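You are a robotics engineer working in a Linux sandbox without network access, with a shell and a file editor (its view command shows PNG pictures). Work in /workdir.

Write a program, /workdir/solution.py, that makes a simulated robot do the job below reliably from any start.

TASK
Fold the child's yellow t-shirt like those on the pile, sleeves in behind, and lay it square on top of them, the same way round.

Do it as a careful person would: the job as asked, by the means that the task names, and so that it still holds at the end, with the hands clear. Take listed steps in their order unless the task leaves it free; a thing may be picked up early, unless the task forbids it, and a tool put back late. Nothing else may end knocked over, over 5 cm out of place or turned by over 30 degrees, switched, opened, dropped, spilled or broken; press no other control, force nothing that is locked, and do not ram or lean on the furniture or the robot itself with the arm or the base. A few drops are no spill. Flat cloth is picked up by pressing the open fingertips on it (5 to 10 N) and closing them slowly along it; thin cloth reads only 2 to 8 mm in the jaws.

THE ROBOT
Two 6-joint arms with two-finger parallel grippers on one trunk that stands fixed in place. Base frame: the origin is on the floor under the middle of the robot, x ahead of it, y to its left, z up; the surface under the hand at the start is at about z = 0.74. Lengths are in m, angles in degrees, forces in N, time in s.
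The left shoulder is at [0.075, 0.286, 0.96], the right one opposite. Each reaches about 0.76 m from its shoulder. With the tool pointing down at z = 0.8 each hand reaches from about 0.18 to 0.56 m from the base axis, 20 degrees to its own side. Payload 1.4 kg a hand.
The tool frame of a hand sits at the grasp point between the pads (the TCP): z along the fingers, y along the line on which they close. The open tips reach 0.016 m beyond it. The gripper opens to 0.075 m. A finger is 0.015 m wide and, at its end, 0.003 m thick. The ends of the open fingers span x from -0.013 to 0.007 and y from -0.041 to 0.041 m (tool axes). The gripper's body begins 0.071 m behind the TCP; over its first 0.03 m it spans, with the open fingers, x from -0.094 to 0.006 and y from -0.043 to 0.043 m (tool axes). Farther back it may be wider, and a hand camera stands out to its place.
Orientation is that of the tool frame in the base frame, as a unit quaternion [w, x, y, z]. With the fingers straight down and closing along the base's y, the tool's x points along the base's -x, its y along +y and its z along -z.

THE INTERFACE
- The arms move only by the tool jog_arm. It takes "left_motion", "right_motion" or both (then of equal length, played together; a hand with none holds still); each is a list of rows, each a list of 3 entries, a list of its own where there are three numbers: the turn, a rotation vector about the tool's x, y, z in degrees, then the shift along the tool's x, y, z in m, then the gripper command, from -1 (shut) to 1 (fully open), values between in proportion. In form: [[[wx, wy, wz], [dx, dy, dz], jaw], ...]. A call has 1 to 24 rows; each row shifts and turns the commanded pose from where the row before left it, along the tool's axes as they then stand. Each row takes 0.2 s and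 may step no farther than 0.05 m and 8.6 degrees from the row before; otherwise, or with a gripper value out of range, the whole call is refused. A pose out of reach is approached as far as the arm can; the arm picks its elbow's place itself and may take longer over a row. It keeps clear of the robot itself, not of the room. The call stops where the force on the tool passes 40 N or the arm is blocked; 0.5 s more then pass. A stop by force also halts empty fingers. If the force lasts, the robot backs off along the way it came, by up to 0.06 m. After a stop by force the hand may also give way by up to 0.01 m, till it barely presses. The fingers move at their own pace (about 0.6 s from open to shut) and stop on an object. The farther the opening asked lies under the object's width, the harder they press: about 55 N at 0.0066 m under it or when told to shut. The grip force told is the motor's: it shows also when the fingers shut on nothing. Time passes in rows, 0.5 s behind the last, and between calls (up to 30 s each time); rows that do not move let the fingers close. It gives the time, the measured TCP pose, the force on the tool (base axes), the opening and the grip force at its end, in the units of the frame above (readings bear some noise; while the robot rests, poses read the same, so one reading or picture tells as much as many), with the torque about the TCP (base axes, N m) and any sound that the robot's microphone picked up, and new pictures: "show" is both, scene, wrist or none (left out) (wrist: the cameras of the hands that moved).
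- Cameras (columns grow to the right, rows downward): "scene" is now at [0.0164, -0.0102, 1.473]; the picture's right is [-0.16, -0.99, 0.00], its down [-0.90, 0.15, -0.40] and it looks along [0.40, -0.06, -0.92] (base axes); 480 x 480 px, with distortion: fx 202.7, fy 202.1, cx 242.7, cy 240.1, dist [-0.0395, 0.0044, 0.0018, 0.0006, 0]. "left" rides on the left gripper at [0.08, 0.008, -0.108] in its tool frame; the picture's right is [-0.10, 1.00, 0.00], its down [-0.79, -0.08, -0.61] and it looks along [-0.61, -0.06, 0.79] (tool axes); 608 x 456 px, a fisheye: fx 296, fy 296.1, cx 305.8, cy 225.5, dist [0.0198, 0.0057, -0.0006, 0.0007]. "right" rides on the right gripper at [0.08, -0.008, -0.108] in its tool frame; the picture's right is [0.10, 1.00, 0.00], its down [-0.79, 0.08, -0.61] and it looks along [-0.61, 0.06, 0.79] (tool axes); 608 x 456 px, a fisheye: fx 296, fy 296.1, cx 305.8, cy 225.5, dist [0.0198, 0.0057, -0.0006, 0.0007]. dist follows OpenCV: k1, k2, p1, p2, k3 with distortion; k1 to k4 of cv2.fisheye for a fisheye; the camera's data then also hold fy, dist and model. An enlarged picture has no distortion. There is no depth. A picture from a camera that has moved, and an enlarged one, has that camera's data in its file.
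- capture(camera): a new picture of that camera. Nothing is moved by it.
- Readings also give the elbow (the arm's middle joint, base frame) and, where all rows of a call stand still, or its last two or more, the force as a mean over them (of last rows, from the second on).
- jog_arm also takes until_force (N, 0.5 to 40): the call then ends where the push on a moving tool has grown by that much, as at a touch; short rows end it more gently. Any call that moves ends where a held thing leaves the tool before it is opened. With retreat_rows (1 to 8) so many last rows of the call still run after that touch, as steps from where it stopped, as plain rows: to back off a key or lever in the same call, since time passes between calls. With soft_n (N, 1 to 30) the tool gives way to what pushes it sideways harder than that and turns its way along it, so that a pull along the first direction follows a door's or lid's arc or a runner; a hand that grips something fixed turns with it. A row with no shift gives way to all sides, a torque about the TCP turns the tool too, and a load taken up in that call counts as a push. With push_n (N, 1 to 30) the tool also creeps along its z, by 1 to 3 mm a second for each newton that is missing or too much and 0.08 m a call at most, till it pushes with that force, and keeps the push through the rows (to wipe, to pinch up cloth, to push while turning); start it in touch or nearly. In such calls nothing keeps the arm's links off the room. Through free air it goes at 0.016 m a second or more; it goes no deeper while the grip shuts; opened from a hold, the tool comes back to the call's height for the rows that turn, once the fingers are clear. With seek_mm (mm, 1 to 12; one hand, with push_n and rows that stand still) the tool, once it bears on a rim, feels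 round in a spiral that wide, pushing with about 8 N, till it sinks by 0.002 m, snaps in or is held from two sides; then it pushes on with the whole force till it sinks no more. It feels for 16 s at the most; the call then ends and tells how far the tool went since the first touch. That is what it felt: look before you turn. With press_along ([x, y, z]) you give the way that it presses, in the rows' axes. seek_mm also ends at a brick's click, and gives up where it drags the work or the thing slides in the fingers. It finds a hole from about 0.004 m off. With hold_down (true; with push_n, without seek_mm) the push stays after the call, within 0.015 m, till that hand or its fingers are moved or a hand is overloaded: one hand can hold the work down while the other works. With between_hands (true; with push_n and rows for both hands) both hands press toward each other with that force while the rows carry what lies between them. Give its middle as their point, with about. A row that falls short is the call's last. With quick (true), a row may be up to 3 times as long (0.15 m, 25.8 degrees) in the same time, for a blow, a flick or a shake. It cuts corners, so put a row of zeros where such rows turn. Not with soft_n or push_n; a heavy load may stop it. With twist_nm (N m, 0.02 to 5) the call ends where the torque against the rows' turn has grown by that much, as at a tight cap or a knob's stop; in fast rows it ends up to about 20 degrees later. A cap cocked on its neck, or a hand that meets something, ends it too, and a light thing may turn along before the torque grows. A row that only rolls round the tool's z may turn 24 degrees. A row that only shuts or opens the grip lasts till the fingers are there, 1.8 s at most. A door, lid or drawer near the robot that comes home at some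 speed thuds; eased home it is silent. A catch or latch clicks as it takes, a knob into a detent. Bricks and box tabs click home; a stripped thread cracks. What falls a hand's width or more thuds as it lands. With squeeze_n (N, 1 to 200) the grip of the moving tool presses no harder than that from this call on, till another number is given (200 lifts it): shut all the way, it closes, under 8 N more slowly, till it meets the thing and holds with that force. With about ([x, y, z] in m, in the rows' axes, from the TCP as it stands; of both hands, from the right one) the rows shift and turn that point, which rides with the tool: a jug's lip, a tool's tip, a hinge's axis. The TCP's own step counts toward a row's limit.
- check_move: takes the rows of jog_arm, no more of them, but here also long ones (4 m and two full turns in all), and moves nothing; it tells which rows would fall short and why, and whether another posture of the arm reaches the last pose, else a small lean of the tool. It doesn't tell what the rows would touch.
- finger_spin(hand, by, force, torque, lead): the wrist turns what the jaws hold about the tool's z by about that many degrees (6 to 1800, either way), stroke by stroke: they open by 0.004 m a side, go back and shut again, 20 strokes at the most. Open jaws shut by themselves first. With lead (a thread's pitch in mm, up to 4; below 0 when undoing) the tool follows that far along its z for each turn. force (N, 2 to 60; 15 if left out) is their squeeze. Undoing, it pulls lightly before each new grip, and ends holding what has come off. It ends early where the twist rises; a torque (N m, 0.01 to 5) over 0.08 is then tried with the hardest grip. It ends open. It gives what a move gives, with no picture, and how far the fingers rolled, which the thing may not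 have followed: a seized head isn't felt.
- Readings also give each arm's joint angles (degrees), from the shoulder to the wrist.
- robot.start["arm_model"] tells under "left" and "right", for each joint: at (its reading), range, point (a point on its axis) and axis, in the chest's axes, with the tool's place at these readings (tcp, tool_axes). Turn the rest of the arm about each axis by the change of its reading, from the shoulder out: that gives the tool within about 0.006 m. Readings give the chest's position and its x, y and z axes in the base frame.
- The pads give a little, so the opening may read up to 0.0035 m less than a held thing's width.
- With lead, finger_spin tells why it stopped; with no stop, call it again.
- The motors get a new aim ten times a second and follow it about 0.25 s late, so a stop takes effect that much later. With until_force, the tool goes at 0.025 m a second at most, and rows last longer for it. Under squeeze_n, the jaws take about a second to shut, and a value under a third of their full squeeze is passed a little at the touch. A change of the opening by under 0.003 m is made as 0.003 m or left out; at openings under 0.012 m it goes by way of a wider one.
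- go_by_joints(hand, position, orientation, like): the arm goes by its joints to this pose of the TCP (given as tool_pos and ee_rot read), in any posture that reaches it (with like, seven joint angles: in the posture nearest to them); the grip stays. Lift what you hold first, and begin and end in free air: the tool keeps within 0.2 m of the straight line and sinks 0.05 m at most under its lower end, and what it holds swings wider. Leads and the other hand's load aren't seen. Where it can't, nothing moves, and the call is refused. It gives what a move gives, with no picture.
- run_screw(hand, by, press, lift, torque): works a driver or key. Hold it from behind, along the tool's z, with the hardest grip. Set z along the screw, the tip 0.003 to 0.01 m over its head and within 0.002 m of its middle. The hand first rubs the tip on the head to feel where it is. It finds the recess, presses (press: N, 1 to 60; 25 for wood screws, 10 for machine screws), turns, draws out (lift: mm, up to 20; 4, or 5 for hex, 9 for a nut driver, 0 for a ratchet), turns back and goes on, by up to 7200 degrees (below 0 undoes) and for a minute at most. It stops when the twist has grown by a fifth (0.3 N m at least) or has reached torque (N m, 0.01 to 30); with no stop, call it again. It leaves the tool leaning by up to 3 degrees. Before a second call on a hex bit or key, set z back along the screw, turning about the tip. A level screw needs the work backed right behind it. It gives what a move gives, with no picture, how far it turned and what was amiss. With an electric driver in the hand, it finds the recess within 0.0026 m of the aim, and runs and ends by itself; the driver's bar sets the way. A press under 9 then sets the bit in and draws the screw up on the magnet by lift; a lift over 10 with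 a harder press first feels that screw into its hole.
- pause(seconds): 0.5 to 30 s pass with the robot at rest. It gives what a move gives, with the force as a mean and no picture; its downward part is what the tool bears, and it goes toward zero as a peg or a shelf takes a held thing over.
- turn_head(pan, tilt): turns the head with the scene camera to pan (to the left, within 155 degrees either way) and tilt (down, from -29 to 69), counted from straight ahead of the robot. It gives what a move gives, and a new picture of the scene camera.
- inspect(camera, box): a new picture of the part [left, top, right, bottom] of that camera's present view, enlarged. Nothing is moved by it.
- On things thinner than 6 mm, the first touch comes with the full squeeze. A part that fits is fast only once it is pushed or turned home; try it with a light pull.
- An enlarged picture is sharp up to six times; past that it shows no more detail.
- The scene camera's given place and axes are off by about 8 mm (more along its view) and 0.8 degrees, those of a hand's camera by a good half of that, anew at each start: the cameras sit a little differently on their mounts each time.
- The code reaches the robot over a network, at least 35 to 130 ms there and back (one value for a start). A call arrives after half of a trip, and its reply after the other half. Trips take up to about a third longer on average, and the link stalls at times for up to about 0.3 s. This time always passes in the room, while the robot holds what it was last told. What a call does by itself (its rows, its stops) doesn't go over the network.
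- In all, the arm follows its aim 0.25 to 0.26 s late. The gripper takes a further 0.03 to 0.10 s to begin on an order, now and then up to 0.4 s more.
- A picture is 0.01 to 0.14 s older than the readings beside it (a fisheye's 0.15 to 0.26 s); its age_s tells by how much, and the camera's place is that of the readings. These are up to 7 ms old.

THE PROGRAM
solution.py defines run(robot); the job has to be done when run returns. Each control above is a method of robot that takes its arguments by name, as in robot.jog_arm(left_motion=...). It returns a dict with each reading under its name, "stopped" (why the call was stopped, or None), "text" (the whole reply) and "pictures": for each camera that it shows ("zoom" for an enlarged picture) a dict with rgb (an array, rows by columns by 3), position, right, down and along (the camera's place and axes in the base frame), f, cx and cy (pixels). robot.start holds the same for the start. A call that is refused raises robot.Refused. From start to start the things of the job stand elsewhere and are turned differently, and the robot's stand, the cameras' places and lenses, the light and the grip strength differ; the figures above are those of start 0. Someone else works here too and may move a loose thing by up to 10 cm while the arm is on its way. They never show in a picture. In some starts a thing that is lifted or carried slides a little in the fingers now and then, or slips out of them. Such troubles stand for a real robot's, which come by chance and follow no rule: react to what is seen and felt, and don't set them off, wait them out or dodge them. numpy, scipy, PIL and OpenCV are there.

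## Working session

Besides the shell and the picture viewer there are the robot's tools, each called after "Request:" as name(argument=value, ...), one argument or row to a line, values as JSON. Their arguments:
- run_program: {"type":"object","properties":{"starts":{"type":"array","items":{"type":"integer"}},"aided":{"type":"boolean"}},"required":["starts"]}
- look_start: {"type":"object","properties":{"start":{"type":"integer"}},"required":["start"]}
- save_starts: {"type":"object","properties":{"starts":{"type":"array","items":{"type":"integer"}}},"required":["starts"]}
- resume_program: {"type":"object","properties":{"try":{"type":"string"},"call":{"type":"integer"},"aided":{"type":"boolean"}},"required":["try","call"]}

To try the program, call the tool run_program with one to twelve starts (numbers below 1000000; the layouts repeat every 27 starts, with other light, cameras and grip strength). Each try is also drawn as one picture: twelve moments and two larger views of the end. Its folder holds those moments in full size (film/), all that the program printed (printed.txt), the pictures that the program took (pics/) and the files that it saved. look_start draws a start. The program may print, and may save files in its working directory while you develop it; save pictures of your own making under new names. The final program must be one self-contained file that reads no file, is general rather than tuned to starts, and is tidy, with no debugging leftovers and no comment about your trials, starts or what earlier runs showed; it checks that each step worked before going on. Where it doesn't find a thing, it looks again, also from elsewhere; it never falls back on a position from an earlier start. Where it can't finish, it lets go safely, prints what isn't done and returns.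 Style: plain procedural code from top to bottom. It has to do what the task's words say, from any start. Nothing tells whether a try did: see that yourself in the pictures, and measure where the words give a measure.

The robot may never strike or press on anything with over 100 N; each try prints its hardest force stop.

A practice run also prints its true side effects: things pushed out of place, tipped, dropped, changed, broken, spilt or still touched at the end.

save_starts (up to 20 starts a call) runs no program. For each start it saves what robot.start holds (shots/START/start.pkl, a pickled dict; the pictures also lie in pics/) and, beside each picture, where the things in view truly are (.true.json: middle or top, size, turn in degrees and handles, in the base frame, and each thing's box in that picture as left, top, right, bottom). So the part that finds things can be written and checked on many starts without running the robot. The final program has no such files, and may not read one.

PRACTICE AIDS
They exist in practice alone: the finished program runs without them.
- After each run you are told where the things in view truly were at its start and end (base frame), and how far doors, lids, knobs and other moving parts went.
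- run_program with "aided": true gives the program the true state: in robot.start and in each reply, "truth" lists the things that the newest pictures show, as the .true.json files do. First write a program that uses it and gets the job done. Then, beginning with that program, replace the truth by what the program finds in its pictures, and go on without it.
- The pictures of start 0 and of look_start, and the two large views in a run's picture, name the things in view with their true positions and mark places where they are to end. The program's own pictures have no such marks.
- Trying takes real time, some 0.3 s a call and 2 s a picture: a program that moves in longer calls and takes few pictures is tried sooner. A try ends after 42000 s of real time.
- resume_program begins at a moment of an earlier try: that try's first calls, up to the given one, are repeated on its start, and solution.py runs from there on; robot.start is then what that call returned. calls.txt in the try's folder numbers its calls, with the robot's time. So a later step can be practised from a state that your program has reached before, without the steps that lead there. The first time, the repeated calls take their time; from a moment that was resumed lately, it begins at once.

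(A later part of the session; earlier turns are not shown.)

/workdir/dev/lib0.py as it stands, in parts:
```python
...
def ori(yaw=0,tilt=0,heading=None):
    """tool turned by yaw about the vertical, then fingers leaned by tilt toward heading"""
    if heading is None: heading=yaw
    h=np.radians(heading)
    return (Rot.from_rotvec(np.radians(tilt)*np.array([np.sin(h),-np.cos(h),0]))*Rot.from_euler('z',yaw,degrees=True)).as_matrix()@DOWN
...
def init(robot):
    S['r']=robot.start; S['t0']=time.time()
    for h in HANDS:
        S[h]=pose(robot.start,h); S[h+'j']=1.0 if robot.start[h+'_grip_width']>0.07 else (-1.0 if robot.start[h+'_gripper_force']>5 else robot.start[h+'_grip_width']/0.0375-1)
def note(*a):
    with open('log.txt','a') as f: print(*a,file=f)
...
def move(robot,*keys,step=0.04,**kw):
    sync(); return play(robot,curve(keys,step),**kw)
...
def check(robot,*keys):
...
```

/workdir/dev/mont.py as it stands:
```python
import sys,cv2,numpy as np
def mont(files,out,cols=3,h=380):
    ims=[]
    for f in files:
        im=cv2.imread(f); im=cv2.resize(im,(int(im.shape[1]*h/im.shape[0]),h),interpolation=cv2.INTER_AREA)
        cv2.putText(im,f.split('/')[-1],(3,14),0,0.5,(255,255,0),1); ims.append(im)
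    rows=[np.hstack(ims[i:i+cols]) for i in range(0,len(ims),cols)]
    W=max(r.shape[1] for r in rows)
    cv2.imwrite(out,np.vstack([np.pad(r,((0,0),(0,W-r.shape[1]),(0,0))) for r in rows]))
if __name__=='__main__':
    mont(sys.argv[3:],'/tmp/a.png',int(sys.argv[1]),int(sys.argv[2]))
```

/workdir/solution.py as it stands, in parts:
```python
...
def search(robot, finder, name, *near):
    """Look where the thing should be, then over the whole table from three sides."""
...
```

Request:
run_program(
  starts=[0,3,5,9,10,11,14,17,18,19,23,24],
)

```text
start 0: the program ran to its end; ended at 35 s after 20 calls; force stops 0; side effects: apple tee is still touched; picture: runs/022_start0/film.png
truly, at the start (base frame, m): yellow t-shirt middle [0.4, -0.06, 0.742], its own corners (two of the hem, then the upper outer ends) [[0.169, 0.107, 0.742], [0.168, -0.226, 0.742], [0.514, -0.313, 0.743], [0.515, 0.192, 0.743]], the middle of its top edge [0.603, -0.06, 0.742], 100% lying open
truly, at the end (base frame, m): yellow t-shirt middle [0.325, 0.445, 0.919], its own corners (two of the hem, then the upper outer ends) [[0.218, 0.494, 0.776], [0.428, 0.336, 0.742], [0.301, 0.513, 0.794], [0.302, 0.461, 0.977]], the middle of its top edge [0.335, 0.514, 1.043], 18% lying open
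FAIL the shirt slipped out of the fingers

start 3: the program ran to its end; ended at 24 s after 14 calls; force stops 0; side effects: apple tee is still touched; picture: runs/022_start3/film.png
truly, at the start (base frame, m): yellow t-shirt middle [0.488, -0.017, 0.742], its own corners (two of the hem, then the upper outer ends) [[0.255, 0.147, 0.742], [0.258, -0.186, 0.742], [0.605, -0.268, 0.743], [0.6, 0.237, 0.743]], the middle of its top edge [0.691, -0.015, 0.742], 100% lying open; folded teal t-shirt middle [0.354, -0.462, 0.771], turned -87.0 degrees; folded white t-shirt middle [0.365, -0.457, 0.75], turned -90.0 degrees
truly, at the end (base frame, m): yellow t-shirt middle [0.48, -0.024, 0.746], its own corners (two of the hem, then the upper outer ends) [[0.273, -0.001, 0.769], [0.248, -0.161, 0.742], [0.589, -0.263, 0.742], [0.56, 0.224, 0.743]], the middle of its top edge [0.682, -0.012, 0.742], 87% lying open; wash basket middle [0.775, 0.43, 0.767], turned -90.0 degrees; folded teal t-shirt middle [0.354, -0.462, 0.771], turned -87.0 degrees
FAIL the shirt's shoulder isn't where it was seen

start 5: the program ran to its end; ended at 42 s after 27 calls; force stops 0; side effects: apple tee is still touched; picture: runs/022_start5/film.png
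truly, at the start (base frame, m): yellow t-shirt middle [0.438, -0.013, 0.742], its own corners (two of the hem, then the upper outer ends) [[0.196, 0.137, 0.742], [0.219, -0.195, 0.742], [0.57, -0.256, 0.743], [0.535, 0.247, 0.743]], the middle of its top edge [0.64, 0.002, 0.742], 100% lying open; folded teal t-shirt middle [0.441, -0.393, 0.771], turned -65.0 degrees; folded white t-shirt middle [0.448, -0.387, 0.75], turned -68.0 degrees
truly, at the end (base frame, m): yellow t-shirt middle [0.437, -0.022, 0.745], its own corners (two of the hem, then the upper outer ends) [[0.225, 0.001, 0.744], [0.215, -0.177, 0.753], [0.565, -0.255, 0.743], [0.504, 0.23, 0.742]], the middle of its top edge [0.638, 0.002, 0.742], 94% lying open; wash basket middle [0.725, 0.43, 0.767], turned -90.0 degrees; folded white t-shirt middle [0.448, -0.387, 0.75], turned -68.0 degrees; folded teal t-shirt middle [0.441, -0.393, 0.771], turned -65.0 degrees
FAIL the shirt's shoulder isn't where it was seen

start 9: the program ran to its end; ended at 22 s after 15 calls; force stops 0; side effects: apple tee is still touched; picture: runs/022_start9/film.png
truly, at the start (base frame, m): yellow t-shirt middle [0.429, 0.023, 0.742], its own corners (two of the hem, then the upper outer ends) [[0.193, 0.184, 0.742], [0.202, -0.149, 0.742], [0.55, -0.226, 0.743], [0.537, 0.279, 0.743]], the middle of its top edge [0.632, 0.029, 0.742], 100% lying open; folded teal t-shirt middle [0.392, -0.407, 0.771], turned -94.0 degrees; folded white t-shirt middle [0.402, -0.408, 0.75], turned -97.0 degrees
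truly, at the end (base frame, m): yellow t-shirt middle [0.425, 0.01, 0.746], its own corners (two of the hem, then the upper outer ends) [[0.206, 0.033, 0.761], [0.198, -0.139, 0.744], [0.545, -0.224, 0.742], [0.495, 0.261, 0.743]], the middle of its top edge [0.627, 0.031, 0.742], 89% lying open; wash basket middle [0.725, 0.48, 0.767], turned -90.0 degrees; folded white t-shirt middle [0.402, -0.408, 0.75], turned -97.0 degrees; folded teal t-shirt middle [0.392, -0.407, 0.771], turned -94.0 degrees
FAIL the shirt's shoulder isn't where it was seen

start 10: the program ran to its end; ended at 13 s after 9 calls; force stops 0; side effects: none; picture: runs/022_start10/film.png
truly, at the start (base frame, m): yellow t-shirt middle [0.556, 0.097, 0.742], its own corners (two of the hem, then the upper outer ends) [[0.318, 0.254, 0.742], [0.332, -0.078, 0.742], [0.681, -0.15, 0.743], [0.66, 0.354, 0.742]], the middle of its top edge [0.759, 0.106, 0.742], 100% lying open; folded teal t-shirt middle [0.554, -0.328, 0.771], turned -111.0 degrees; folded white t-shirt middle [0.563, -0.325, 0.75], turned -114.0 degrees
truly, at the end (base frame, m): yellow t-shirt middle [0.556, 0.097, 0.742], its own corners (two of the hem, then the upper outer ends) [[0.318, 0.254, 0.742], [0.332, -0.078, 0.742], [0.681, -0.15, 0.743], [0.66, 0.354, 0.742]], the middle of its top edge [0.759, 0.106, 0.742], 100% lying open
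FAIL a move ended short (no way there)

start 11: the program ran to its end; ended at 34 s after 19 calls; force stops 0; side effects: apple tee is still touched; picture: runs/022_start11/film.png
truly, at the start (base frame, m): yellow t-shirt middle [0.444, -0.122, 0.742], its own corners (two of the hem, then the upper outer ends) [[0.21, 0.041, 0.742], [0.215, -0.292, 0.742], [0.562, -0.373, 0.743], [0.555, 0.132, 0.743]], the middle of its top edge [0.647, -0.119, 0.742], 100% lying open; folded teal t-shirt middle [0.414, -0.578, 0.771], turned -70.0 degrees; folded white t-shirt middle [0.423, -0.569, 0.75], turned -72.0 degrees
truly, at the end (base frame, m): yellow t-shirt middle [0.359, 0.211, 0.975], its own corners (two of the hem, then the upper outer ends) [[0.273, -0.004, 1.065], [0.275, 0.003, 0.83], [0.386, 0.326, 0.752], [0.368, 0.307, 0.971]], the middle of its top edge [0.423, 0.398, 1.001], 14% lying open
FAIL a move ended short (no way there)

start 14: the program ran to its end; ended at 25 s after 15 calls; force stops 0; side effects: apple tee is still touched; picture: runs/022_start14/film.png
truly, at the start (base frame, m): yellow t-shirt middle [0.443, 0.071, 0.742], its own corners (two of the hem, then the upper outer ends) [[0.217, 0.244, 0.742], [0.207, -0.089, 0.742], [0.55, -0.185, 0.743], [0.564, 0.32, 0.743]], the middle of its top edge [0.646, 0.065, 0.742], 100% lying open; folded teal t-shirt middle [0.434, -0.3, 0.771], turned -87.0 degrees; folded white t-shirt middle [0.445, -0.294, 0.75], turned -90.0 degrees
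truly, at the end (base frame, m): yellow t-shirt middle [0.436, 0.062, 0.747], its own corners (two of the hem, then the upper outer ends) [[0.231, 0.094, 0.746], [0.196, -0.057, 0.742], [0.53, -0.178, 0.742], [0.523, 0.306, 0.743]], the middle of its top edge [0.638, 0.067, 0.742], 84% lying open; wash basket middle [0.725, 0.53, 0.767], turned -90.0 degrees; folded white t-shirt middle [0.445, -0.294, 0.75], turned -90.0 degrees; folded teal t-shirt middle [0.434, -0.3, 0.771], turned -87.0 degrees
FAIL the shirt's shoulder isn't where it was seen

start 17: the program ran to its end; ended at 64 s after 27 calls; force stops 0; side effects: apple tee is still touched; picture: runs/022_start17/film.png
truly, at the start (base frame, m): yellow t-shirt middle [0.509, -0.107, 0.742], its own corners (two of the hem, then the upper outer ends) [[0.292, 0.078, 0.742], [0.265, -0.254, 0.742], [0.603, -0.367, 0.743], [0.644, 0.136, 0.743]], the middle of its top edge [0.711, -0.123, 0.742], 100% lying open; folded teal t-shirt middle [0.529, -0.51, 0.771], turned -82.0 degrees; folded white t-shirt middle [0.54, -0.5, 0.75], turned -84.0 degrees
truly, at the end (base frame, m): yellow t-shirt middle [0.403, 0.122, 0.974], its own corners (two of the hem, then the upper outer ends) [[0.276, -0.027, 1.04], [0.226, -0.001, 0.884], [0.459, 0.155, 0.741], [0.461, 0.218, 1.002]], the middle of its top edge [0.526, 0.275, 0.951], 17% lying open
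FAIL a move ended short (no way there)

start 18: the program ran to its end; ended at 41 s after 19 calls; force stops 0; side effects: apple tee is still touched; picture: runs/022_start18/film.png
truly, at the start (base frame, m): yellow t-shirt middle [0.512, -0.112, 0.742], its own corners (two of the hem, then the upper outer ends) [[0.287, 0.063, 0.742], [0.275, -0.27, 0.742], [0.617, -0.369, 0.743], [0.636, 0.136, 0.743]], the middle of its top edge [0.715, -0.12, 0.742], 100% lying open; folded teal t-shirt middle [0.532, -0.52, 0.771], turned -110.0 degrees; folded white t-shirt middle [0.541, -0.518, 0.75], turned -112.0 degrees
truly, at the end (base frame, m): yellow t-shirt middle [0.496, -0.01, 0.816], its own corners (two of the hem, then the upper outer ends) [[0.282, -0.071, 0.857], [0.295, -0.157, 0.742], [0.653, -0.148, 0.742], [0.57, 0.095, 0.799]], the middle of its top edge [0.676, 0.082, 0.813], 47% lying open; wash basket middle [0.825, 0.33, 0.767], turned -90.0 degrees
FAIL a move ended short (no way there)

start 19: the program ran to its end; ended at 32 s after 20 calls; force stops 0; side effects: apple tee is still touched; picture: runs/022_start19/film.png
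truly, at the start (base frame, m): yellow t-shirt middle [0.477, 0.081, 0.742], its own corners (two of the hem, then the upper outer ends) [[0.243, 0.244, 0.742], [0.248, -0.088, 0.742], [0.595, -0.169, 0.743], [0.588, 0.335, 0.743]], the middle of its top edge [0.68, 0.084, 0.742], 100% lying open; folded teal t-shirt middle [0.538, -0.354, 0.771], turned -65.0 degrees; folded white t-shirt middle [0.545, -0.348, 0.75], turned -68.0 degrees
truly, at the end (base frame, m): yellow t-shirt middle [0.559, 0.104, 0.829], its own corners (two of the hem, then the upper outer ends) [[0.472, 0.255, 0.742], [0.391, -0.039, 0.742], [0.713, 0.081, 0.741], [0.605, 0.166, 0.885]], the middle of its top edge [0.656, 0.17, 0.927], 43% lying open
FAIL a move ended short (no way there)

start 23: the program ran to its end; ended at 6 s after 4 calls; force stops 0; side effects: none; picture: runs/022_start23/film.png
truly, at the start (base frame, m): yellow t-shirt middle [0.484, 0.096, 0.742], its own corners (two of the hem, then the upper outer ends) [[0.258, 0.27, 0.742], [0.247, -0.062, 0.742], [0.59, -0.16, 0.743], [0.607, 0.344, 0.743]], the middle of its top edge [0.687, 0.089, 0.742], 100% lying open; folded teal t-shirt middle [0.366, -0.262, 0.771], turned -80.0 degrees; folded white t-shirt middle [0.377, -0.25, 0.75], turned -83.0 degrees
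truly, at the end (base frame, m): yellow t-shirt middle [0.484, 0.096, 0.742], its own corners (two of the hem, then the upper outer ends) [[0.258, 0.27, 0.742], [0.247, -0.062, 0.742], [0.59, -0.16, 0.743], [0.607, 0.344, 0.743]], the middle of its top edge [0.687, 0.089, 0.742], 100% lying open; folded teal t-shirt middle [0.366, -0.262, 0.771], turned -80.0 degrees
FAIL the right arm can't reach the cloth at [0.28 0.2 ]

start 24: the program ran to its end; ended at 23 s after 15 calls; force stops 0; side effects: apple tee is still touched; picture: runs/022_start24/film.png
truly, at the start (base frame, m): yellow t-shirt middle [0.409, -0.022, 0.742], its own corners (two of the hem, then the upper outer ends) [[0.174, 0.139, 0.742], [0.182, -0.193, 0.742], [0.53, -0.271, 0.743], [0.518, 0.233, 0.743]], the middle of its top edge [0.612, -0.017, 0.742], 100% lying open; folded teal t-shirt middle [0.411, -0.443, 0.771], turned -114.0 degrees; folded white t-shirt middle [0.42, -0.438, 0.75], turned -116.0 degrees
truly, at the end (base frame, m): yellow t-shirt middle [0.406, -0.033, 0.745], its own corners (two of the hem, then the upper outer ends) [[0.193, -0.004, 0.759], [0.177, -0.185, 0.742], [0.525, -0.27, 0.742], [0.484, 0.221, 0.742]], the middle of its top edge [0.607, -0.015, 0.742], 90% lying open; wash basket middle [0.725, 0.43, 0.767], turned -90.0 degrees
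FAIL the shirt's shoulder isn't where it was seen
```

```bash
cd /workdir; for s in 0 19 ; do echo == $s; cut -c1-230 runs/022_start$s/log.txt | grep -v "^  File\|^    [a-z~^]\|Traceback" ; done; grep -h "hand_error" runs/022_*/log.txt | cut -c1-200
```

```text
== 0
variant 0 {}
#1 turn_head turn_head t=1.2 real=4
#2 jog_arm stand_aside t=5.1 real=20
     l p=[0.151 0.606 0.999] e=[ 1.  6. -1.] F=[0.6, -0.5, -1.8] w=75.0
     r p=[ 0.15  -0.603  0.998] e=[ 0. -3. -2.] F=[-1.0, 2.0, -0.5] w=75.0
#3 inspect look<search<take_fold_line t=None real=22
   > find_shirt {'hem': [0.161, -0.071], 'heading': 0.834}
#4 jog_arm take<take_fold_line<fold_sleeves t=10.7 real=43
     r p=[ 0.216 -0.015  0.89 ] e=[ 8. -0. 15.] F=[-1.1, -2.3, -0.6] w=49.9
#5 jog_arm take<take_fold_line<fold_sleeves t=12.0 real=49
     r p=[0.202 0.032 0.854] e=[3. 2. 0.] F=[0.2, -0.5, 0.8] w=49.9
#6 pause take<take_fold_line<fold_sleeves t=13.0 real=53
#7 capture hand_error<take<take_fold_line t=None real=56
   > hand_error ('right', 'ok', (array([4., 8., 2.]), array([-0.3,  0.3,  6.3]), array([0.93, 0.69])))
#8 jog_arm pinch<take<take_fold_line t=14.1 real=61
     r p=[0.186 0.016 0.788] e=[-1. -5.  2.] F=[0.0, -0.3, 0.6] w=49.9
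#9 jog_arm pinch<take<take_fold_line t=15.0 real=75
     r p=[0.19  0.026 0.765] e=[ 2.  4. -1.] F=[0.8, 0.1, 0.8] w=49.9
#10 jog_arm pinch<take<take_fold_line t=16.2 real=141
     r p=[0.19  0.027 0.759] e=[ 0.  1. -5.] F=[0.5, -0.9, 6.9] w=49.9
     TEXT right hand out of reach, approached as far as the arm can: row 3 (row 3: the arm would meet the robot's body; short by 0.0 m and 0.0 degrees)
#11 jog_arm take_fold_line<fold_sleeves t=17.7 real=207
     r p=[ 0.221 -0.079  0.794] e=[-0.  4. -5.] F=[0.2, 1.4, 0.2] w=0.0
#12 jog_arm take<take_fold_line<fold_sleeves t=22.1 real=229
     l p=[0.543 0.043 0.838] e=[-0.  3.  4.] F=[-2.3, 2.1, 0.1] w=49.9
#13 pause take<take_fold_line<fold_sleeves t=23.2 real=235
#14 capture hand_error<take<take_fold_line t=None real=237
   > hand_error ('left', 'ok', (array([-5.,  8.,  0.]), array([-4.4, -0.5, -4.7]), array([1.  , 0.43])))
#15 jog_arm pinch<take<take_fold_line t=24.3 real=242
     l p=[0.546 0.031 0.783] e=[-3. -0. -1.] F=[-1.8, 1.7, 0.7] w=49.9
#16 jog_arm pinch<take<take_fold_line t=25.0 real=253
     l p=[0.549 0.032 0.764] e=[1. 1. 1.] F=[0.4, 0.0, 0.1] w=49.9
#17 jog_arm pinch<take<take_fold_line t=28.2 real=453
     l p=[0.563 0.026 0.757] e=[13. -7. -7.] F=[-2.5, 0.5, 9.3] w=3.2
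#18 jog_arm carry_cloth<fold_sleeves t=33.6 real=820
     l p=[0.366 0.407 1.119] e=[9. 0. 4.] F=[0.9, 0.0, 0.2] w=3.0
     r p=[0.285 0.038 1.113] e=[-4. -1.  1.] F=[-0.5, -0.8, -1.6] w=0.0
#19 jog_arm carry_cloth<fold_sleeves t=34.6 real=881
     l p=[0.331 0.454 1.123] e=[ 1.  1. -1.] F=[1.5, 0.6, 1.4] w=3.0
     r p=[0.281 0.079 1.114] e=[1. 2. 1.] F=[-0.5, -2.4, -1.6] w=0.0
FAIL oth(robot, hold(start - 0.03 * axes(heading)[0], heading, 0.10, 33),
                hold(np.array([0.26, start[1] / 2 - 0.06]), heading + 3, 0.2, 33),
                ^^^^^^^^^^^^^^^^^^^^^^^^^^^^^^^^^^^^^^^^^^^^^^^^^^^^^^^^^^^^^^^^^^
                hold(np.array([0.26, -0.09]), 28, 0.31, 33), hold(np.array([0.27, -0.10]), 48, 0.36, 30),
                ^^^^^^^^^^^^^^^^^^^^^^^^^^^^^^^^^^^^^^^^^^^^^^^^^^^^^^^^^^^^^^^^^^^^^^^^^^^^^^^^^^^^^^^^^
                hold(np.array([0.30, -0.04]), 70, top, 25), over_lane(0, top, extra / 2), step=0.035)
                ^^^^^^^^^^^^^^^^^^^^^^^^^^^^^^^^^^^^^^^^^^^^^^^^^^^^^^^^^^^^^^^^^^^^^^^^^^^^^^^^^^^^^
<run_path>.Unfinished: the shirt slipped out of the fingers

#20 inspect look t=None real=886
END 34.6 886
== 19
variant 19 {'h': 0.14, 'between': False}
#1 turn_head turn_head t=1.2 real=5
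#2 jog_arm stand_aside t=4.7 real=16
     l p=[0.15  0.605 0.999] e=[-0.  5. -1.] F=[-0.3, -0.9, -1.1] w=74.9
     r p=[ 0.15  -0.607  0.995] e=[-0. -7. -5.] F=[-0.7, 1.6, -0.9] w=74.9
#3 inspect look<search<take_fold_line t=None real=17
   > find_shirt {'hem': [0.254, 0.073], 'heading': -0.362}
#4 jog_arm take<take_fold_line<fold_sleeves t=10.5 real=41
     r p=[0.299 0.137 0.885] e=[13.  6. 23.] F=[-1.3, -4.6, -0.4] w=49.9
#5 jog_arm take<take_fold_line<fold_sleeves t=11.5 real=47
     r p=[0.301 0.178 0.865] e=[ 5. -1.  4.] F=[-1.4, -1.3, 0.4] w=49.9
     TEXT right hand out of reach, approached as far as the arm can: row 2 (row 2: joint 4 at its end (1 is at the shoulder); short by 0.007 m and 2.0 degrees)
#6 pause take<take_fold_line<fold_sleeves t=12.6 real=51
#7 capture hand_error<take<take_fold_line t=None real=54
   > hand_error ('right', 'ok', (array([17., -7., -1.]), array([-4.3,  0.6,  2.3]), array([0.93, 0.59])))
#8 jog_arm pinch<take<take_fold_line t=14.1 real=61
     r p=[0.267 0.175 0.784] e=[-0. -4. -3.] F=[1.2, 4.2, -1.6] w=49.9
#9 jog_arm pinch<take<take_fold_line t=15.0 real=65
     r p=[0.268 0.178 0.775] e=[ 1. -1.  8.] F=[0.3, 0.2, 0.9] w=49.9
#10 jog_arm pinch<take<take_fold_line t=15.8 real=70
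     r p=[0.269 0.18  0.774] e=[ 1.  2. -1.] F=[-0.2, -0.2, 0.7] w=49.9
     TEXT right hand out of reach, approached as far as the arm can: row 1 (row 1: the arm would meet the robot's body; short by 0.0 m and 0.0 degrees)
#11 jog_arm take_fold_line<fold_sleeves t=17.4 real=94
     r p=[0.3   0.072 0.809] e=[ 2.  3. -5.] F=[1.6, 2.4, -0.8] w=0.0
#12 jog_arm take<take_fold_line<fold_sleeves t=21.0 real=111
     l p=[0.632 0.176 0.84 ] e=[-7. -1.  6.] F=[-1.1, 0.6, 0.9] w=49.9
#13 pause take<take_fold_line<fold_sleeves t=22.1 real=116
#14 capture hand_error<take<take_fold_line t=None real=119
   > hand_error ('left', 'ok', (array([  2., -17.,   8.]), array([ 0.1, -0.7, -1.4]), array([1.  , 0.38])))
#15 jog_arm pinch<take<take_fold_line t=23.3 real=124
     l p=[0.632 0.196 0.776] e=[-4.  3.  0.] F=[0.4, 0.7, 0.4] w=49.9
#16 jog_arm pinch<take<take_fold_line t=24.1 real=141
     l p=[0.638 0.194 0.757] e=[2. 1. 2.] F=[-0.7, 0.1, 0.7] w=49.9
#17 jog_arm pinch<take<take_fold_line t=27.5 real=415
     l p=[0.657 0.191 0.751] e=[19. -4. -6.] F=[-3.1, 0.6, 9.8] w=3.5
#18 jog_arm carry_cloth<fold_sleeves t=30.3 real=632
     l p=[0.615 0.097 1.018] e=[ 255. -326.  -97.] F=[-0.8, 0.3, 0.4] w=3.2
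     r p=[ 0.264 -0.087  1.05 ] e=[ -25. -126.  -62.] F=[0.1, -0.4, -0.3] w=0.0
     TEXT left hand out of reach, approached as far as the arm can: row 11 (row 11: the arm can't take that pose from this posture; short by 0.02 m and 2.0 degrees)
#19 jog_arm carry_cloth<fold_sleeves t=31.3 real=703
     l p=[0.618 0.139 1.021] e=[ -9. -16.  -7.] F=[1.3, 0.0, -0.2] w=3.2
     r p=[ 0.283 -0.063  1.044] e=[-6. -5.  1.] F=[-1.8, -2.6, -1.2] w=0.0
     TEXT left hand out of reach, approached as far as the arm can: row 2 (row 2: the arm can't take that pose from this posture; short by 0.02 m and 2.0 degrees)
FAIL ^^
                hold(np.array([0.26, start[1] / 2 - 0.06]), heading + 3, 0.2, 33),
                ^^^^^^^^^^^^^^^^^^^^^^^^^^^^^^^^^^^^^^^^^^^^^^^^^^^^^^^^^^^^^^^^^^
                hold(np.array([0.26, -0.09]), 28, 0.31, 33), hold(np.array([0.27, -0.10]), 48, 0.36, 30),
                ^^^^^^^^^^^^^^^^^^^^^^^^^^^^^^^^^^^^^^^^^^^^^^^^^^^^^^^^^^^^^^^^^^^^^^^^^^^^^^^^^^^^^^^^^
                hold(np.array([0.30, -0.04]), 70, top, 25), over_lane(0, top, extra / 2), step=0.035)
                ^^^^^^^^^^^^^^^^^^^^^^^^^^^^^^^^^^^^^^^^^^^^^^^^^^^^^^^^^^^^^^^^^^^^^^^^^^^^^^^^^^^^^
<run_path>.Unfinished: a move ended short (no way there)

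#20 inspect look t=None real=712
END 31.3 712
#7 capture hand_error<take<take_fold_line t=None real=56
   > hand_error ('right', 'ok', (array([4., 8., 2.]), array([-0.3,  0.3,  6.3]), array([0.93, 0.69])))
#14 capture hand_error<take<take_fold_line t=None real=237
   > hand_error ('left', 'ok', (array([-5.,  8.,  0.]), array([-4.4, -0.5, -4.7]), array([1.  , 0.43])))
#7 capture hand_error<take<take_fold_line t=None real=52
   > hand_error ('right', 'ok', (array([-22., -15.,  15.]), array([3. , 0.9, 3.8]), array([0.99, 0.35])))
#6 capture hand_error<take<take_fold_line t=None real=54
   > hand_error ('right', 'ok', (array([ -4., -15.,   9.]), array([ 4. ,  0.2, -0.7]), array([0.98, 0.26])))
#13 capture hand_error<take<take_fold_line t=None real=727
   > hand_error ('left', 'ok', (array([-3., 13., -9.]), array([ 0.2,  5.5, -6.2]), array([1.  , 0.39])))
#7 capture hand_error<take<take_fold_line t=None real=59
   > hand_error ('right', 'ok', (array([ -3., -11.,   3.]), array([-0.5, -1. , -2.5]), array([0.98, 0.37])))
#14 capture hand_error<take<take_fold_line t=None real=892
   > hand_error ('left', 'BAD', (array([21., 13.,  5.]), array([ -7.8,   5.2, -12.5]), array([0.99, 0.58])))
#6 capture hand_error<take<take_fold_line t=None real=53
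   > hand_error ('right', 'ok', (array([ 4., 22., -4.]), array([-0.7,  0. , -2. ]), array([1.  , 0.39])))
#17 capture hand_error<take<take_fold_line t=None real=2052
   > hand_error ('left', 'ok', (array([ 22.,  26., -12.]), array([  0.8,   0.2, -11. ]), array([1.  , 0.34])))
#6 capture hand_error<take<take_fold_line t=None real=49
   > hand_error ('right', 'ok', (array([  2., -25.,   3.]), array([0.3, 2.6, 1.3]), array([1.  , 0.43])))
#13 capture hand_error<take<take_fold_line t=None real=1214
   > hand_error ('left', 'ok', (array([ -4., -21.,  11.]), array([ 8.5,  1.1, -0.3]), array([1.  , 0.53])))
#7 capture hand_error<take<take_fold_line t=None real=54
   > hand_error ('right', 'ok', (array([17., -7., -1.]), array([-4.3,  0.6,  2.3]), array([0.93, 0.59])))
#14 capture hand_error<take<take_fold_line t=None real=119
   > hand_error ('left', 'ok', (array([  2., -17.,   8.]), array([ 0.1, -0.7, -1.4]), array([1.  , 0.38])))
#7 capture hand_error<take<take_fold_line t=None real=52
   > hand_error ('right', 'ok', (array([19., -8., -4.]), array([-0.8,  0.4, -1.4]), array([1.  , 0.58])))
#14 capture hand_error<take<take_fold_line t=None real=590
   > hand_error ('left', 'BAD', (array([ 58., -42.,  16.]), array([ 1. , 15.2,  3.5]), array([1.  , 0.43])))
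#6 capture hand_error<take<take_fold_line t=None real=51
   > hand_error ('right', 'ok', (array([ 2., -3., -7.]), array([-1.3,  0.4, -0.6]), array([0.97, 0.41])))
#13 capture hand_error<take<take_fold_line t=None real=837
   > hand_error ('left', 'BAD', (array([48.,  3., -2.]), array([ 1. , 23.6,  0.7]), array([0.98, 0.33])))
#7 capture hand_error<take<take_fold_line t=None real=52
   > hand_error ('right', 'ok', (array([ -0.,  15., -13.]), array([-2.2, -1.4, -1.3]), array([0.95, 0.54])))
#26 capture hand_error<take<take_fold_line t=None real=1360
   > hand_error ('left', 'BAD', (array([15., 24., -8.]), array([ -9.6,   4.8, -11.4]), array([0.96, 0.49])))
#7 capture hand_error<take<take_fold_line t=None real=54
   > hand_error ('right', 'ok', (array([ 1., -5.,  4.]), array([ 0.4, -1.7, -2. ]), array([0.99, 0.48])))
#14 capture hand_error<take<take_fold_line t=None real=663
   > hand_error ('left', 'BAD', (array([29., 25., -7.]), array([ -9.3,   6.5, -14.6]), array([0.99, 0.42])))
```

```bash
cd /workdir; f(){ cut -c1-210 runs/022_start$1/log.txt | grep -v "^  File\|^    [a-z~^]\|Traceback\|^         \|^FAIL\|^$\|pause\|capture" | sed 's/jog_arm //; s/<take_fold_line//; s/ real=[0-9]*//' | tr -d '\n' | sed 's/#/\n#/g; s/  */ /g'; echo; }; f 10 | tail -7; f 5 | tail -22;  f 17 | tail -22; for s in 3 9 11 14 18 24; do f $s | grep "pinch" | grep -v "w=49.9\|w=50"; done
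```

```text
#1 turn_head turn_head t=1.2
#2 stand_aside t=4.8 l p=[0.15 0.602 1. ] e=[-0. 2. 0.] F=[-1.5, -2.6, -0.3] w=74.9 r p=[ 0.149 -0.604 1. ] e=[-1. -4. -0.] F=[-1.3, 2.2, -1.7] w=74.9
#3 inspect look<search t=None > find_shirt {'hem': [0.32, 0.084], 'heading': 1.962}
#4 take<fold_sleeves t=10.4 r p=[0.35 0.162 0.869] e=[ 9. 2. 20.] F=[-1.9, -3.8, -1.2] w=49.9
#5 take<fold_sleeves t=11.2 r p=[0.355 0.193 0.857] e=[5. 6. 2.] F=[-1.0, -2.7, 0.0] w=49.9 > hand_error ('right', 'ok', (array([-22., -15., 15.]), array([3. , 0.9, 3.8]), array([0.99, 0.35])))
#8 pinch<take t=13.2 r p=[0.355 0.191 0.846] e=[ -8. -10. 76.] F=[-1.5, -2.3, 0.8] w=49.9 TEXT right hand out of reach, approached as far as the arm can: row 1 (row 1: the arm can't take that pose from this posture; short by 0.033 m and 3.0 degrees) ~~~~^^^^^^^^^^^^^^^^^^^^^^^^^^^^^^^^^^^^^<run_path>.Unfinished: a move ended short (no way there)
#9 inspect look t=NoneEND 13.2 58
#2 stand_aside t=4.6 l p=[0.152 0.602 1. ] e=[2. 2. 0.] F=[-1.9, -1.6, -0.6] w=74.9 r p=[ 0.149 -0.606 0.999] e=[-1. -6. -1.] F=[-0.7, 0.8, -1.2] w=74.9
#3 inspect look<search t=None > find_shirt {'hem': [0.202, -0.028], 'heading': 3.73}
#4 take<fold_sleeves t=10.2 r p=[0.245 0.058 0.871] e=[13. 3. 19.] F=[-1.3, -3.1, -0.5] w=50.0
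#5 take<fold_sleeves t=10.9 r p=[0.239 0.078 0.858] e=[-1. 1. 1.] F=[-0.8, -2.4, -0.8] w=50.0 > hand_error ('right', 'ok', (array([ -0., 15., -13.]), array([-2.2, -1.4, -1.3]), array([0.95, 0.54])))
#8 pinch<take t=13.1 r p=[0.224 0.052 0.8 ] e=[-4. -6. -1.] F=[0.5, 1.8, -0.9] w=50.0
#9 pinch<take t=13.8 r p=[0.23 0.064 0.782] e=[2. 6. 2.] F=[-0.4, -0.2, 0.3] w=50.0
#10 pinch<take t=16.2 r p=[0.231 0.066 0.762] e=[ 2. 3. -20.] F=[-0.1, -1.7, 0.7] w=0.0
#11 set_jaws<pinch<take t=17.5 r p=[0.233 0.07 0.763] e=[2. 4. 1.] F=[-0.2, 1.3, 5.0] w=50.0
#12 pinch<take t=18.3 r p=[0.229 0.059 0.797] e=[ 1. 2. -4.] F=[0.6, 0.3, 0.5] w=57.7
#13 pinch<take t=19.1 r p=[0.225 0.05 0.784] e=[-3. -7. 3.] F=[-0.2, 1.0, -0.2] w=57.7
#14 pinch<take t=22.1 r p=[0.224 0.05 0.762] e=[ -1. -1. -21.] F=[1.3, -0.2, 9.7] w=1.8
#15 set_jaws<pinch<take t=24.4 r p=[0.224 0.05 0.764] e=[-0. 0. 2.] F=[-0.9, 0.1, 1.1] w=57.4
#16 pinch<take t=25.1 r p=[0.23 0.06 0.791] e=[ 2. 3. -10.] F=[1.2, -0.4, -0.8] w=66.5
#17 pinch<take t=25.9 r p=[0.227 0.054 0.786] e=[-1. -3. 6.] F=[0.1, 0.2, 1.7] w=66.5
#18 pinch<take t=28.8 r p=[0.226 0.054 0.763] e=[ -1. -0. -23.] F=[0.6, -3.2, 11.7] w=1.8
#19 set_jaws<pinch<take t=31.4 r p=[0.226 0.054 0.765] e=[1. 0. 2.] F=[-0.7, -0.2, -0.2] w=65.8
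#20 pinch<take t=32.2 r p=[0.228 0.06 0.791] e=[ 0. 2. -10.] F=[0.4, 0.5, -1.2] w=73.8
#21 pinch<take t=33.0 r p=[0.226 0.054 0.785] e=[-2. -3. 5.] F=[-0.1, -2.0, 0.6] w=73.8
#22 pinch<take t=35.1 r p=[0.227 0.055 0.765] e=[ 1. 1. -20.] F=[-0.6, -1.2, 1.2] w=1.8
#23 take_fold_line<fold_sleeves t=36.7 r p=[ 0.267 -0.049 0.803] e=[ 3. 4. -2.] F=[1.0, 1.4, 0.1] w=1.8
#24 take<fold_sleeves t=40.6 l p=[0.574 0.104 0.835] e=[-4. 1. 2.] F=[-1.5, 0.7, 0.0] w=50.0 > hand_error ('left', 'BAD', (array([15., 24., -8.]), array([ -9.6, 4.8, -11.4]), array([0.96, 0.49])))<run_path>.Unfinished: the shirt's shoulder isn't where it was seen
#27 inspect look t=NoneEND 41.7 1367
#2 stand_aside t=5.5 l p=[0.15 0.605 0.998] e=[-0. 5. -2.] F=[-0.6, -1.1, -0.9] w=75.0 r p=[ 0.15 -0.602 0.998] e=[-0. -2. -2.] F=[-1.0, 2.1, -0.6] w=75.0
#3 inspect look<search t=None > find_shirt {'hem': [0.28, -0.072], 'heading': -4.373}
#4 take<fold_sleeves t=11.2 r p=[0.328 0.025 0.852] e=[ 9. -0. 14.] F=[-1.6, -3.0, -0.2] w=50.0 > hand_error ('right', 'ok', (array([ 4., 22., -4.]), array([-0.7, 0. , -2. ]), array([1. , 0.39])))
#7 pinch<take t=13.5 r p=[ 0.309 -0.001 0.79 ] e=[-7. -5. -1.] F=[1.5, 2.7, -1.5] w=50.0
#8 pinch<take t=14.5 r p=[0.322 0.01 0.774] e=[6. 6. 3.] F=[-1.1, -1.1, 0.3] w=50.0
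#9 pinch<take t=26.4 r p=[0.321 0.009 0.758] e=[ -0. -1. -16.] F=[-0.2, -1.7, 8.8] w=0.0
#10 set_jaws<pinch<take t=27.9 r p=[0.324 0.023 0.76 ] e=[ 3. 13. 2.] F=[-0.7, 1.3, 10.2] w=49.1
#11 pinch<take t=29.3 r p=[ 0.314 -0.005 0.782] e=[-2. -9. -9.] F=[0.2, -0.2, -0.4] w=58.2
#12 pinch<take t=30.2 r p=[0.317 0.001 0.774] e=[ 1. -3. 4.] F=[-0.3, -1.3, 0.4] w=58.2
#13 pinch<take t=38.0 r p=[0.315 0.001 0.758] e=[ -3. 0. -16.] F=[2.1, 0.2, 9.9] w=8.8
#14 take_fold_line<fold_sleeves t=39.6 r p=[ 0.339 -0.107 0.792] e=[ 2. 4. -6.] F=[2.7, 1.0, -1.3] w=4.1
#15 take<fold_sleeves t=43.9 l p=[0.654 0.01 0.84 ] e=[5. 1. 8.] F=[-1.5, 1.2, -0.5] w=50.0 > hand_error ('left', 'ok', (array([ 22., 26., -12.]), array([ 0.8, 0.2, -11. ]), array([1. , 0.34])))
#18 pinch<take t=46.3 l p=[ 0.623 -0.014 0.783] e=[ -5. 2. -11.] F=[5.3, -3.0, -1.6] w=50.0
#19 pinch<take t=47.2 l p=[ 0.631 -0.018 0.779] e=[ 3. -2. 6.] F=[2.0, -1.2, 1.0] w=50.0
#20 pinch<take t=51.4 l p=[ 0.643 -0.024 0.763] e=[ 13. -6. -16.] F=[-2.7, 1.2, 7.5] w=0.0
#21 set_jaws<pinch<take t=52.9 l p=[ 0.648 -0.022 0.764] e=[5. 1. 1.] F=[-0.9, 1.7, 7.7] w=49.4
#22 pinch<take t=53.7 l p=[ 0.627 -0.014 0.778] e=[ -1. 2. -16.] F=[0.1, -0.2, -0.7] w=58.4
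#23 pinch<take t=54.5 l p=[ 0.616 -0.011 0.768] e=[-12. 5. -4.] F=[3.1, -1.9, -0.5] w=58.4
#24 pinch<take t=58.2 l p=[ 0.63 -0.021 0.763] e=[ 15. -11. -5.] F=[-2.7, 0.8, 10.7] w=3.2
#25 carry_cloth<fold_sleeves t=62.3 l p=[0.507 0.113 1.086] e=[ 135. -203. -28.] F=[1.1, -2.7, -0.1] w=3.2 r p=[ 0.273 -0.095 1.102] e=[ -20. -102. -10.] F=[0.4, 1.6, -1.8] w=4.1 TEXT left hand out of reach, approached as far as the arm can: row 17 (row 17: joint 4 at its end (1 is at the shoulder); short by 0.018 m and 3.0 degrees)
#26 carry_cloth<fold_sleeves t=63.5 l p=[0.488 0.218 1.097] e=[-12. 8. -3.] F=[0.6, -1.2, 1.7] w=3.2 r p=[ 0.292 -0.029 1.104] e=[-5. -1. 1.] F=[-0.3, -0.8, -2.2] w=4.1<run_path>.Unfinished: a move ended short (no way there)
#27 inspect look t=NoneEND 63.5 2640
#9 pinch<take t=16.4 r p=[0.291 0.087 0.761] e=[ 0. -0. -13.] F=[0.9, -0.4, 9.7] w=2.9
#8 pinch<take t=14.3 r p=[ 0.243 -0.018 0.761] e=[ 0. -1. 2.] F=[0.9, -0.6, 7.2] w=49.8
#9 pinch<take t=15.1 r p=[ 0.243 -0.018 0.76 ] e=[ 0. 0. -0.] F=[-0.2, -3.1, 9.6] w=49.8 TEXT right hand out of reach, approached as far as the arm can: row 1 (row 1: the arm would meet the robot's body; short by 0.0 m and 0.0 degrees)
#16 pinch<take t=28.2 l p=[ 0.611 -0.049 0.767] e=[ 25. -14. 9.] F=[-5.4, 2.4, 12.1] w=3.3
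#10 pinch<take t=18.6 r p=[0.244 0.177 0.765] e=[-2. 2. -1.] F=[-0.7, -2.6, 8.0] w=3.4
#9 pinch<take t=21.2 r p=[0.317 0.001 0.757] e=[ 1. 2. -6.] F=[-0.4, -0.9, 9.0] w=3.7
#16 pinch<take t=37.8 l p=[ 0.656 -0.016 0.757] e=[11. -7. -4.] F=[-0.6, 0.7, 8.6] w=3.4
```

```bash
cd /workdir; python3 dev/mont.py 4 330 runs/022_start{0,3,9,17}/pics/*0[67]_right.png $(for s in 0 3 9 17; do ls runs/022_start$s/pics/*_left.png | tail -1; done)
```

```text
[ WARN:0@0.020] global loadsave.cpp:275 findDecoder imread_('runs/022_start0/pics/*0[67]_right.png'): can't open/read file: check file path/integrity
Traceback (most recent call last):
  File "/workdir/dev/mont.py", line 11, in <module>
    mont(sys.argv[3:],'/tmp/a.png',int(sys.argv[1]),int(sys.argv[2]))
    ~~~~^^^^^^^^^^^^^^^^^^^^^^^^^^^^^^^^^^^^^^^^^^^^^^^^^^^^^^^^^^^^^
  File "/workdir/dev/mont.py", line 5, in mont
    im=cv2.imread(f); im=cv2.resize(im,(int(im.shape[1]*h/im.shape[0]),h),interpolation=cv2.INTER_AREA)
                                            ^^^^^^^^
AttributeError: 'NoneType' object has no attribute 'shape'
```

View /tmp/a.png

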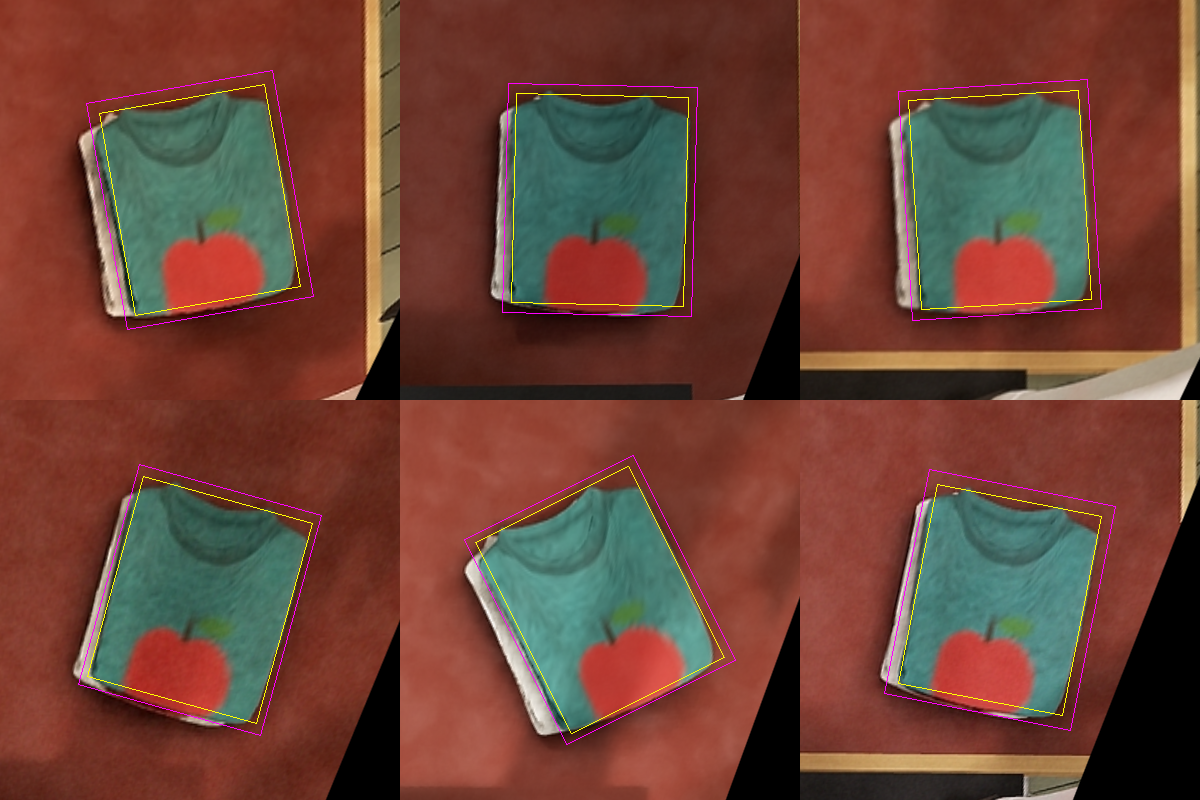

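```bash
cd /workdir; cat dev/lib0.py > solution.py; cat >> solution.py <<'EOF'
import re
def run(robot):
    init(robot)
    move(robot,dict(left=([0.15,0.6,1.0],ori(70))),step=0.048)
    for y in (-0.02,0.12):
      for yaw,lean in [(0,-12),(0,0),(0,10),(0,20),(0,30),(30,10),(30,20),(50,10),(50,20),(50,30)]:
        o=[]
        for x in (0.18,0.20,0.22,0.24,0.26,0.28,0.30,0.32):
            R=ori(yaw,lean); t=check(robot,dict(right=([x,y,0.86],R)),dict(right=([x,y,0.70],R)))['text']
            m=re.search(r'row (\d): (.*?); short by (\S+) m',t)
            o.append('  free' if not m else f"{0.70+float(m[3]):.3f}{'b' if 'body' in m[2] else 'j'}" if m[1]=='2' else '  row1')
        note(y,yaw,lean,*o)
EOF
```

```text
(no output)
```

Request:
run_program(
  starts=[11],
  aided=true,
)

```text
start 11: the program ran to its end; ended at 21 s after 161 calls; force stops 0; side effects: none; picture: runs/023_start11/film.png
truly, at the start (base frame, m): yellow t-shirt middle [0.444, -0.122, 0.742], its own corners (two of the hem, then the upper outer ends) [[0.21, 0.041, 0.742], [0.215, -0.292, 0.742], [0.562, -0.373, 0.743], [0.555, 0.132, 0.743]], the middle of its top edge [0.647, -0.119, 0.742], 100% lying open; folded teal t-shirt middle [0.414, -0.578, 0.771], turned -70.0 degrees; folded white t-shirt middle [0.423, -0.569, 0.75], turned -72.0 degrees
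truly, at the end (base frame, m): yellow t-shirt middle [0.444, -0.122, 0.742], its own corners (two of the hem, then the upper outer ends) [[0.21, 0.041, 0.742], [0.215, -0.292, 0.742], [0.562, -0.373, 0.743], [0.555, 0.132, 0.743]], the middle of its top edge [0.647, -0.119, 0.742], 100% lying open; folded teal t-shirt middle [0.414, -0.578, 0.771], turned -70.0 degrees; folded white t-shirt middle [0.423, -0.569, 0.75], turned -72.0 degrees
```

```bash
cd /workdir; ls runs | tail -3; cat runs/023_start11/log.txt
```

```text
022_start5
022_start9
023_start11
-0.02 0 -12 0.738b 0.738b 0.738b   free   free   free   free   free
-0.02 0 0 0.755b 0.755b 0.755b 0.755b 0.744b   free   free   free
-0.02 0 10 0.808b 0.772b 0.772b 0.773b 0.773b 0.762b   free   free
-0.02 0 20 0.835b 0.791b 0.791b 0.791b 0.791b 0.791b 0.780b   free
-0.02 0 30 0.845b 0.813b 0.813b 0.813b 0.813b 0.813b 0.811b   free
-0.02 30 10   row1 0.831b 0.773b 0.773b 0.767b   free   free   free
-0.02 30 20   row1 0.841b 0.791b 0.791b 0.791b 0.782b   free   free
-0.02 50 10   row1 0.858b 0.811b 0.759b   free   free   free   free
-0.02 50 20   row1 0.861b 0.823b 0.792b   free   free   free   free
-0.02 50 30   row1 0.861b 0.832b 0.814b 0.802b   free   free   free
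0.12 0 -12 0.738b 0.738b 0.738b   free   free   row1   row1   row1
0.12 0 0 0.755b 0.755b 0.755b 0.755b 0.742b   free   free   free
0.12 0 10 0.805b 0.771b 0.771b 0.773b 0.773b 0.761b   free   free
0.12 0 20 0.834b 0.791b 0.791b 0.792b 0.792b 0.792b 0.780b   free
0.12 0 30 0.844b 0.813b 0.813b 0.813b 0.813b 0.813b 0.810b   free
0.12 30 10   row1 0.830b 0.771b 0.773b 0.765b   free   free   free
0.12 30 20   row1 0.840b 0.791b 0.792b 0.792b 0.781b   free   free
0.12 50 10   row1 0.860b 0.810b 0.758b   free   free   free   free
0.12 50 20   row1 0.861b 0.824b 0.791b   free   free   free   free
0.12 50 30   row1 0.861b 0.833b 0.813b   free   free   free   free
```

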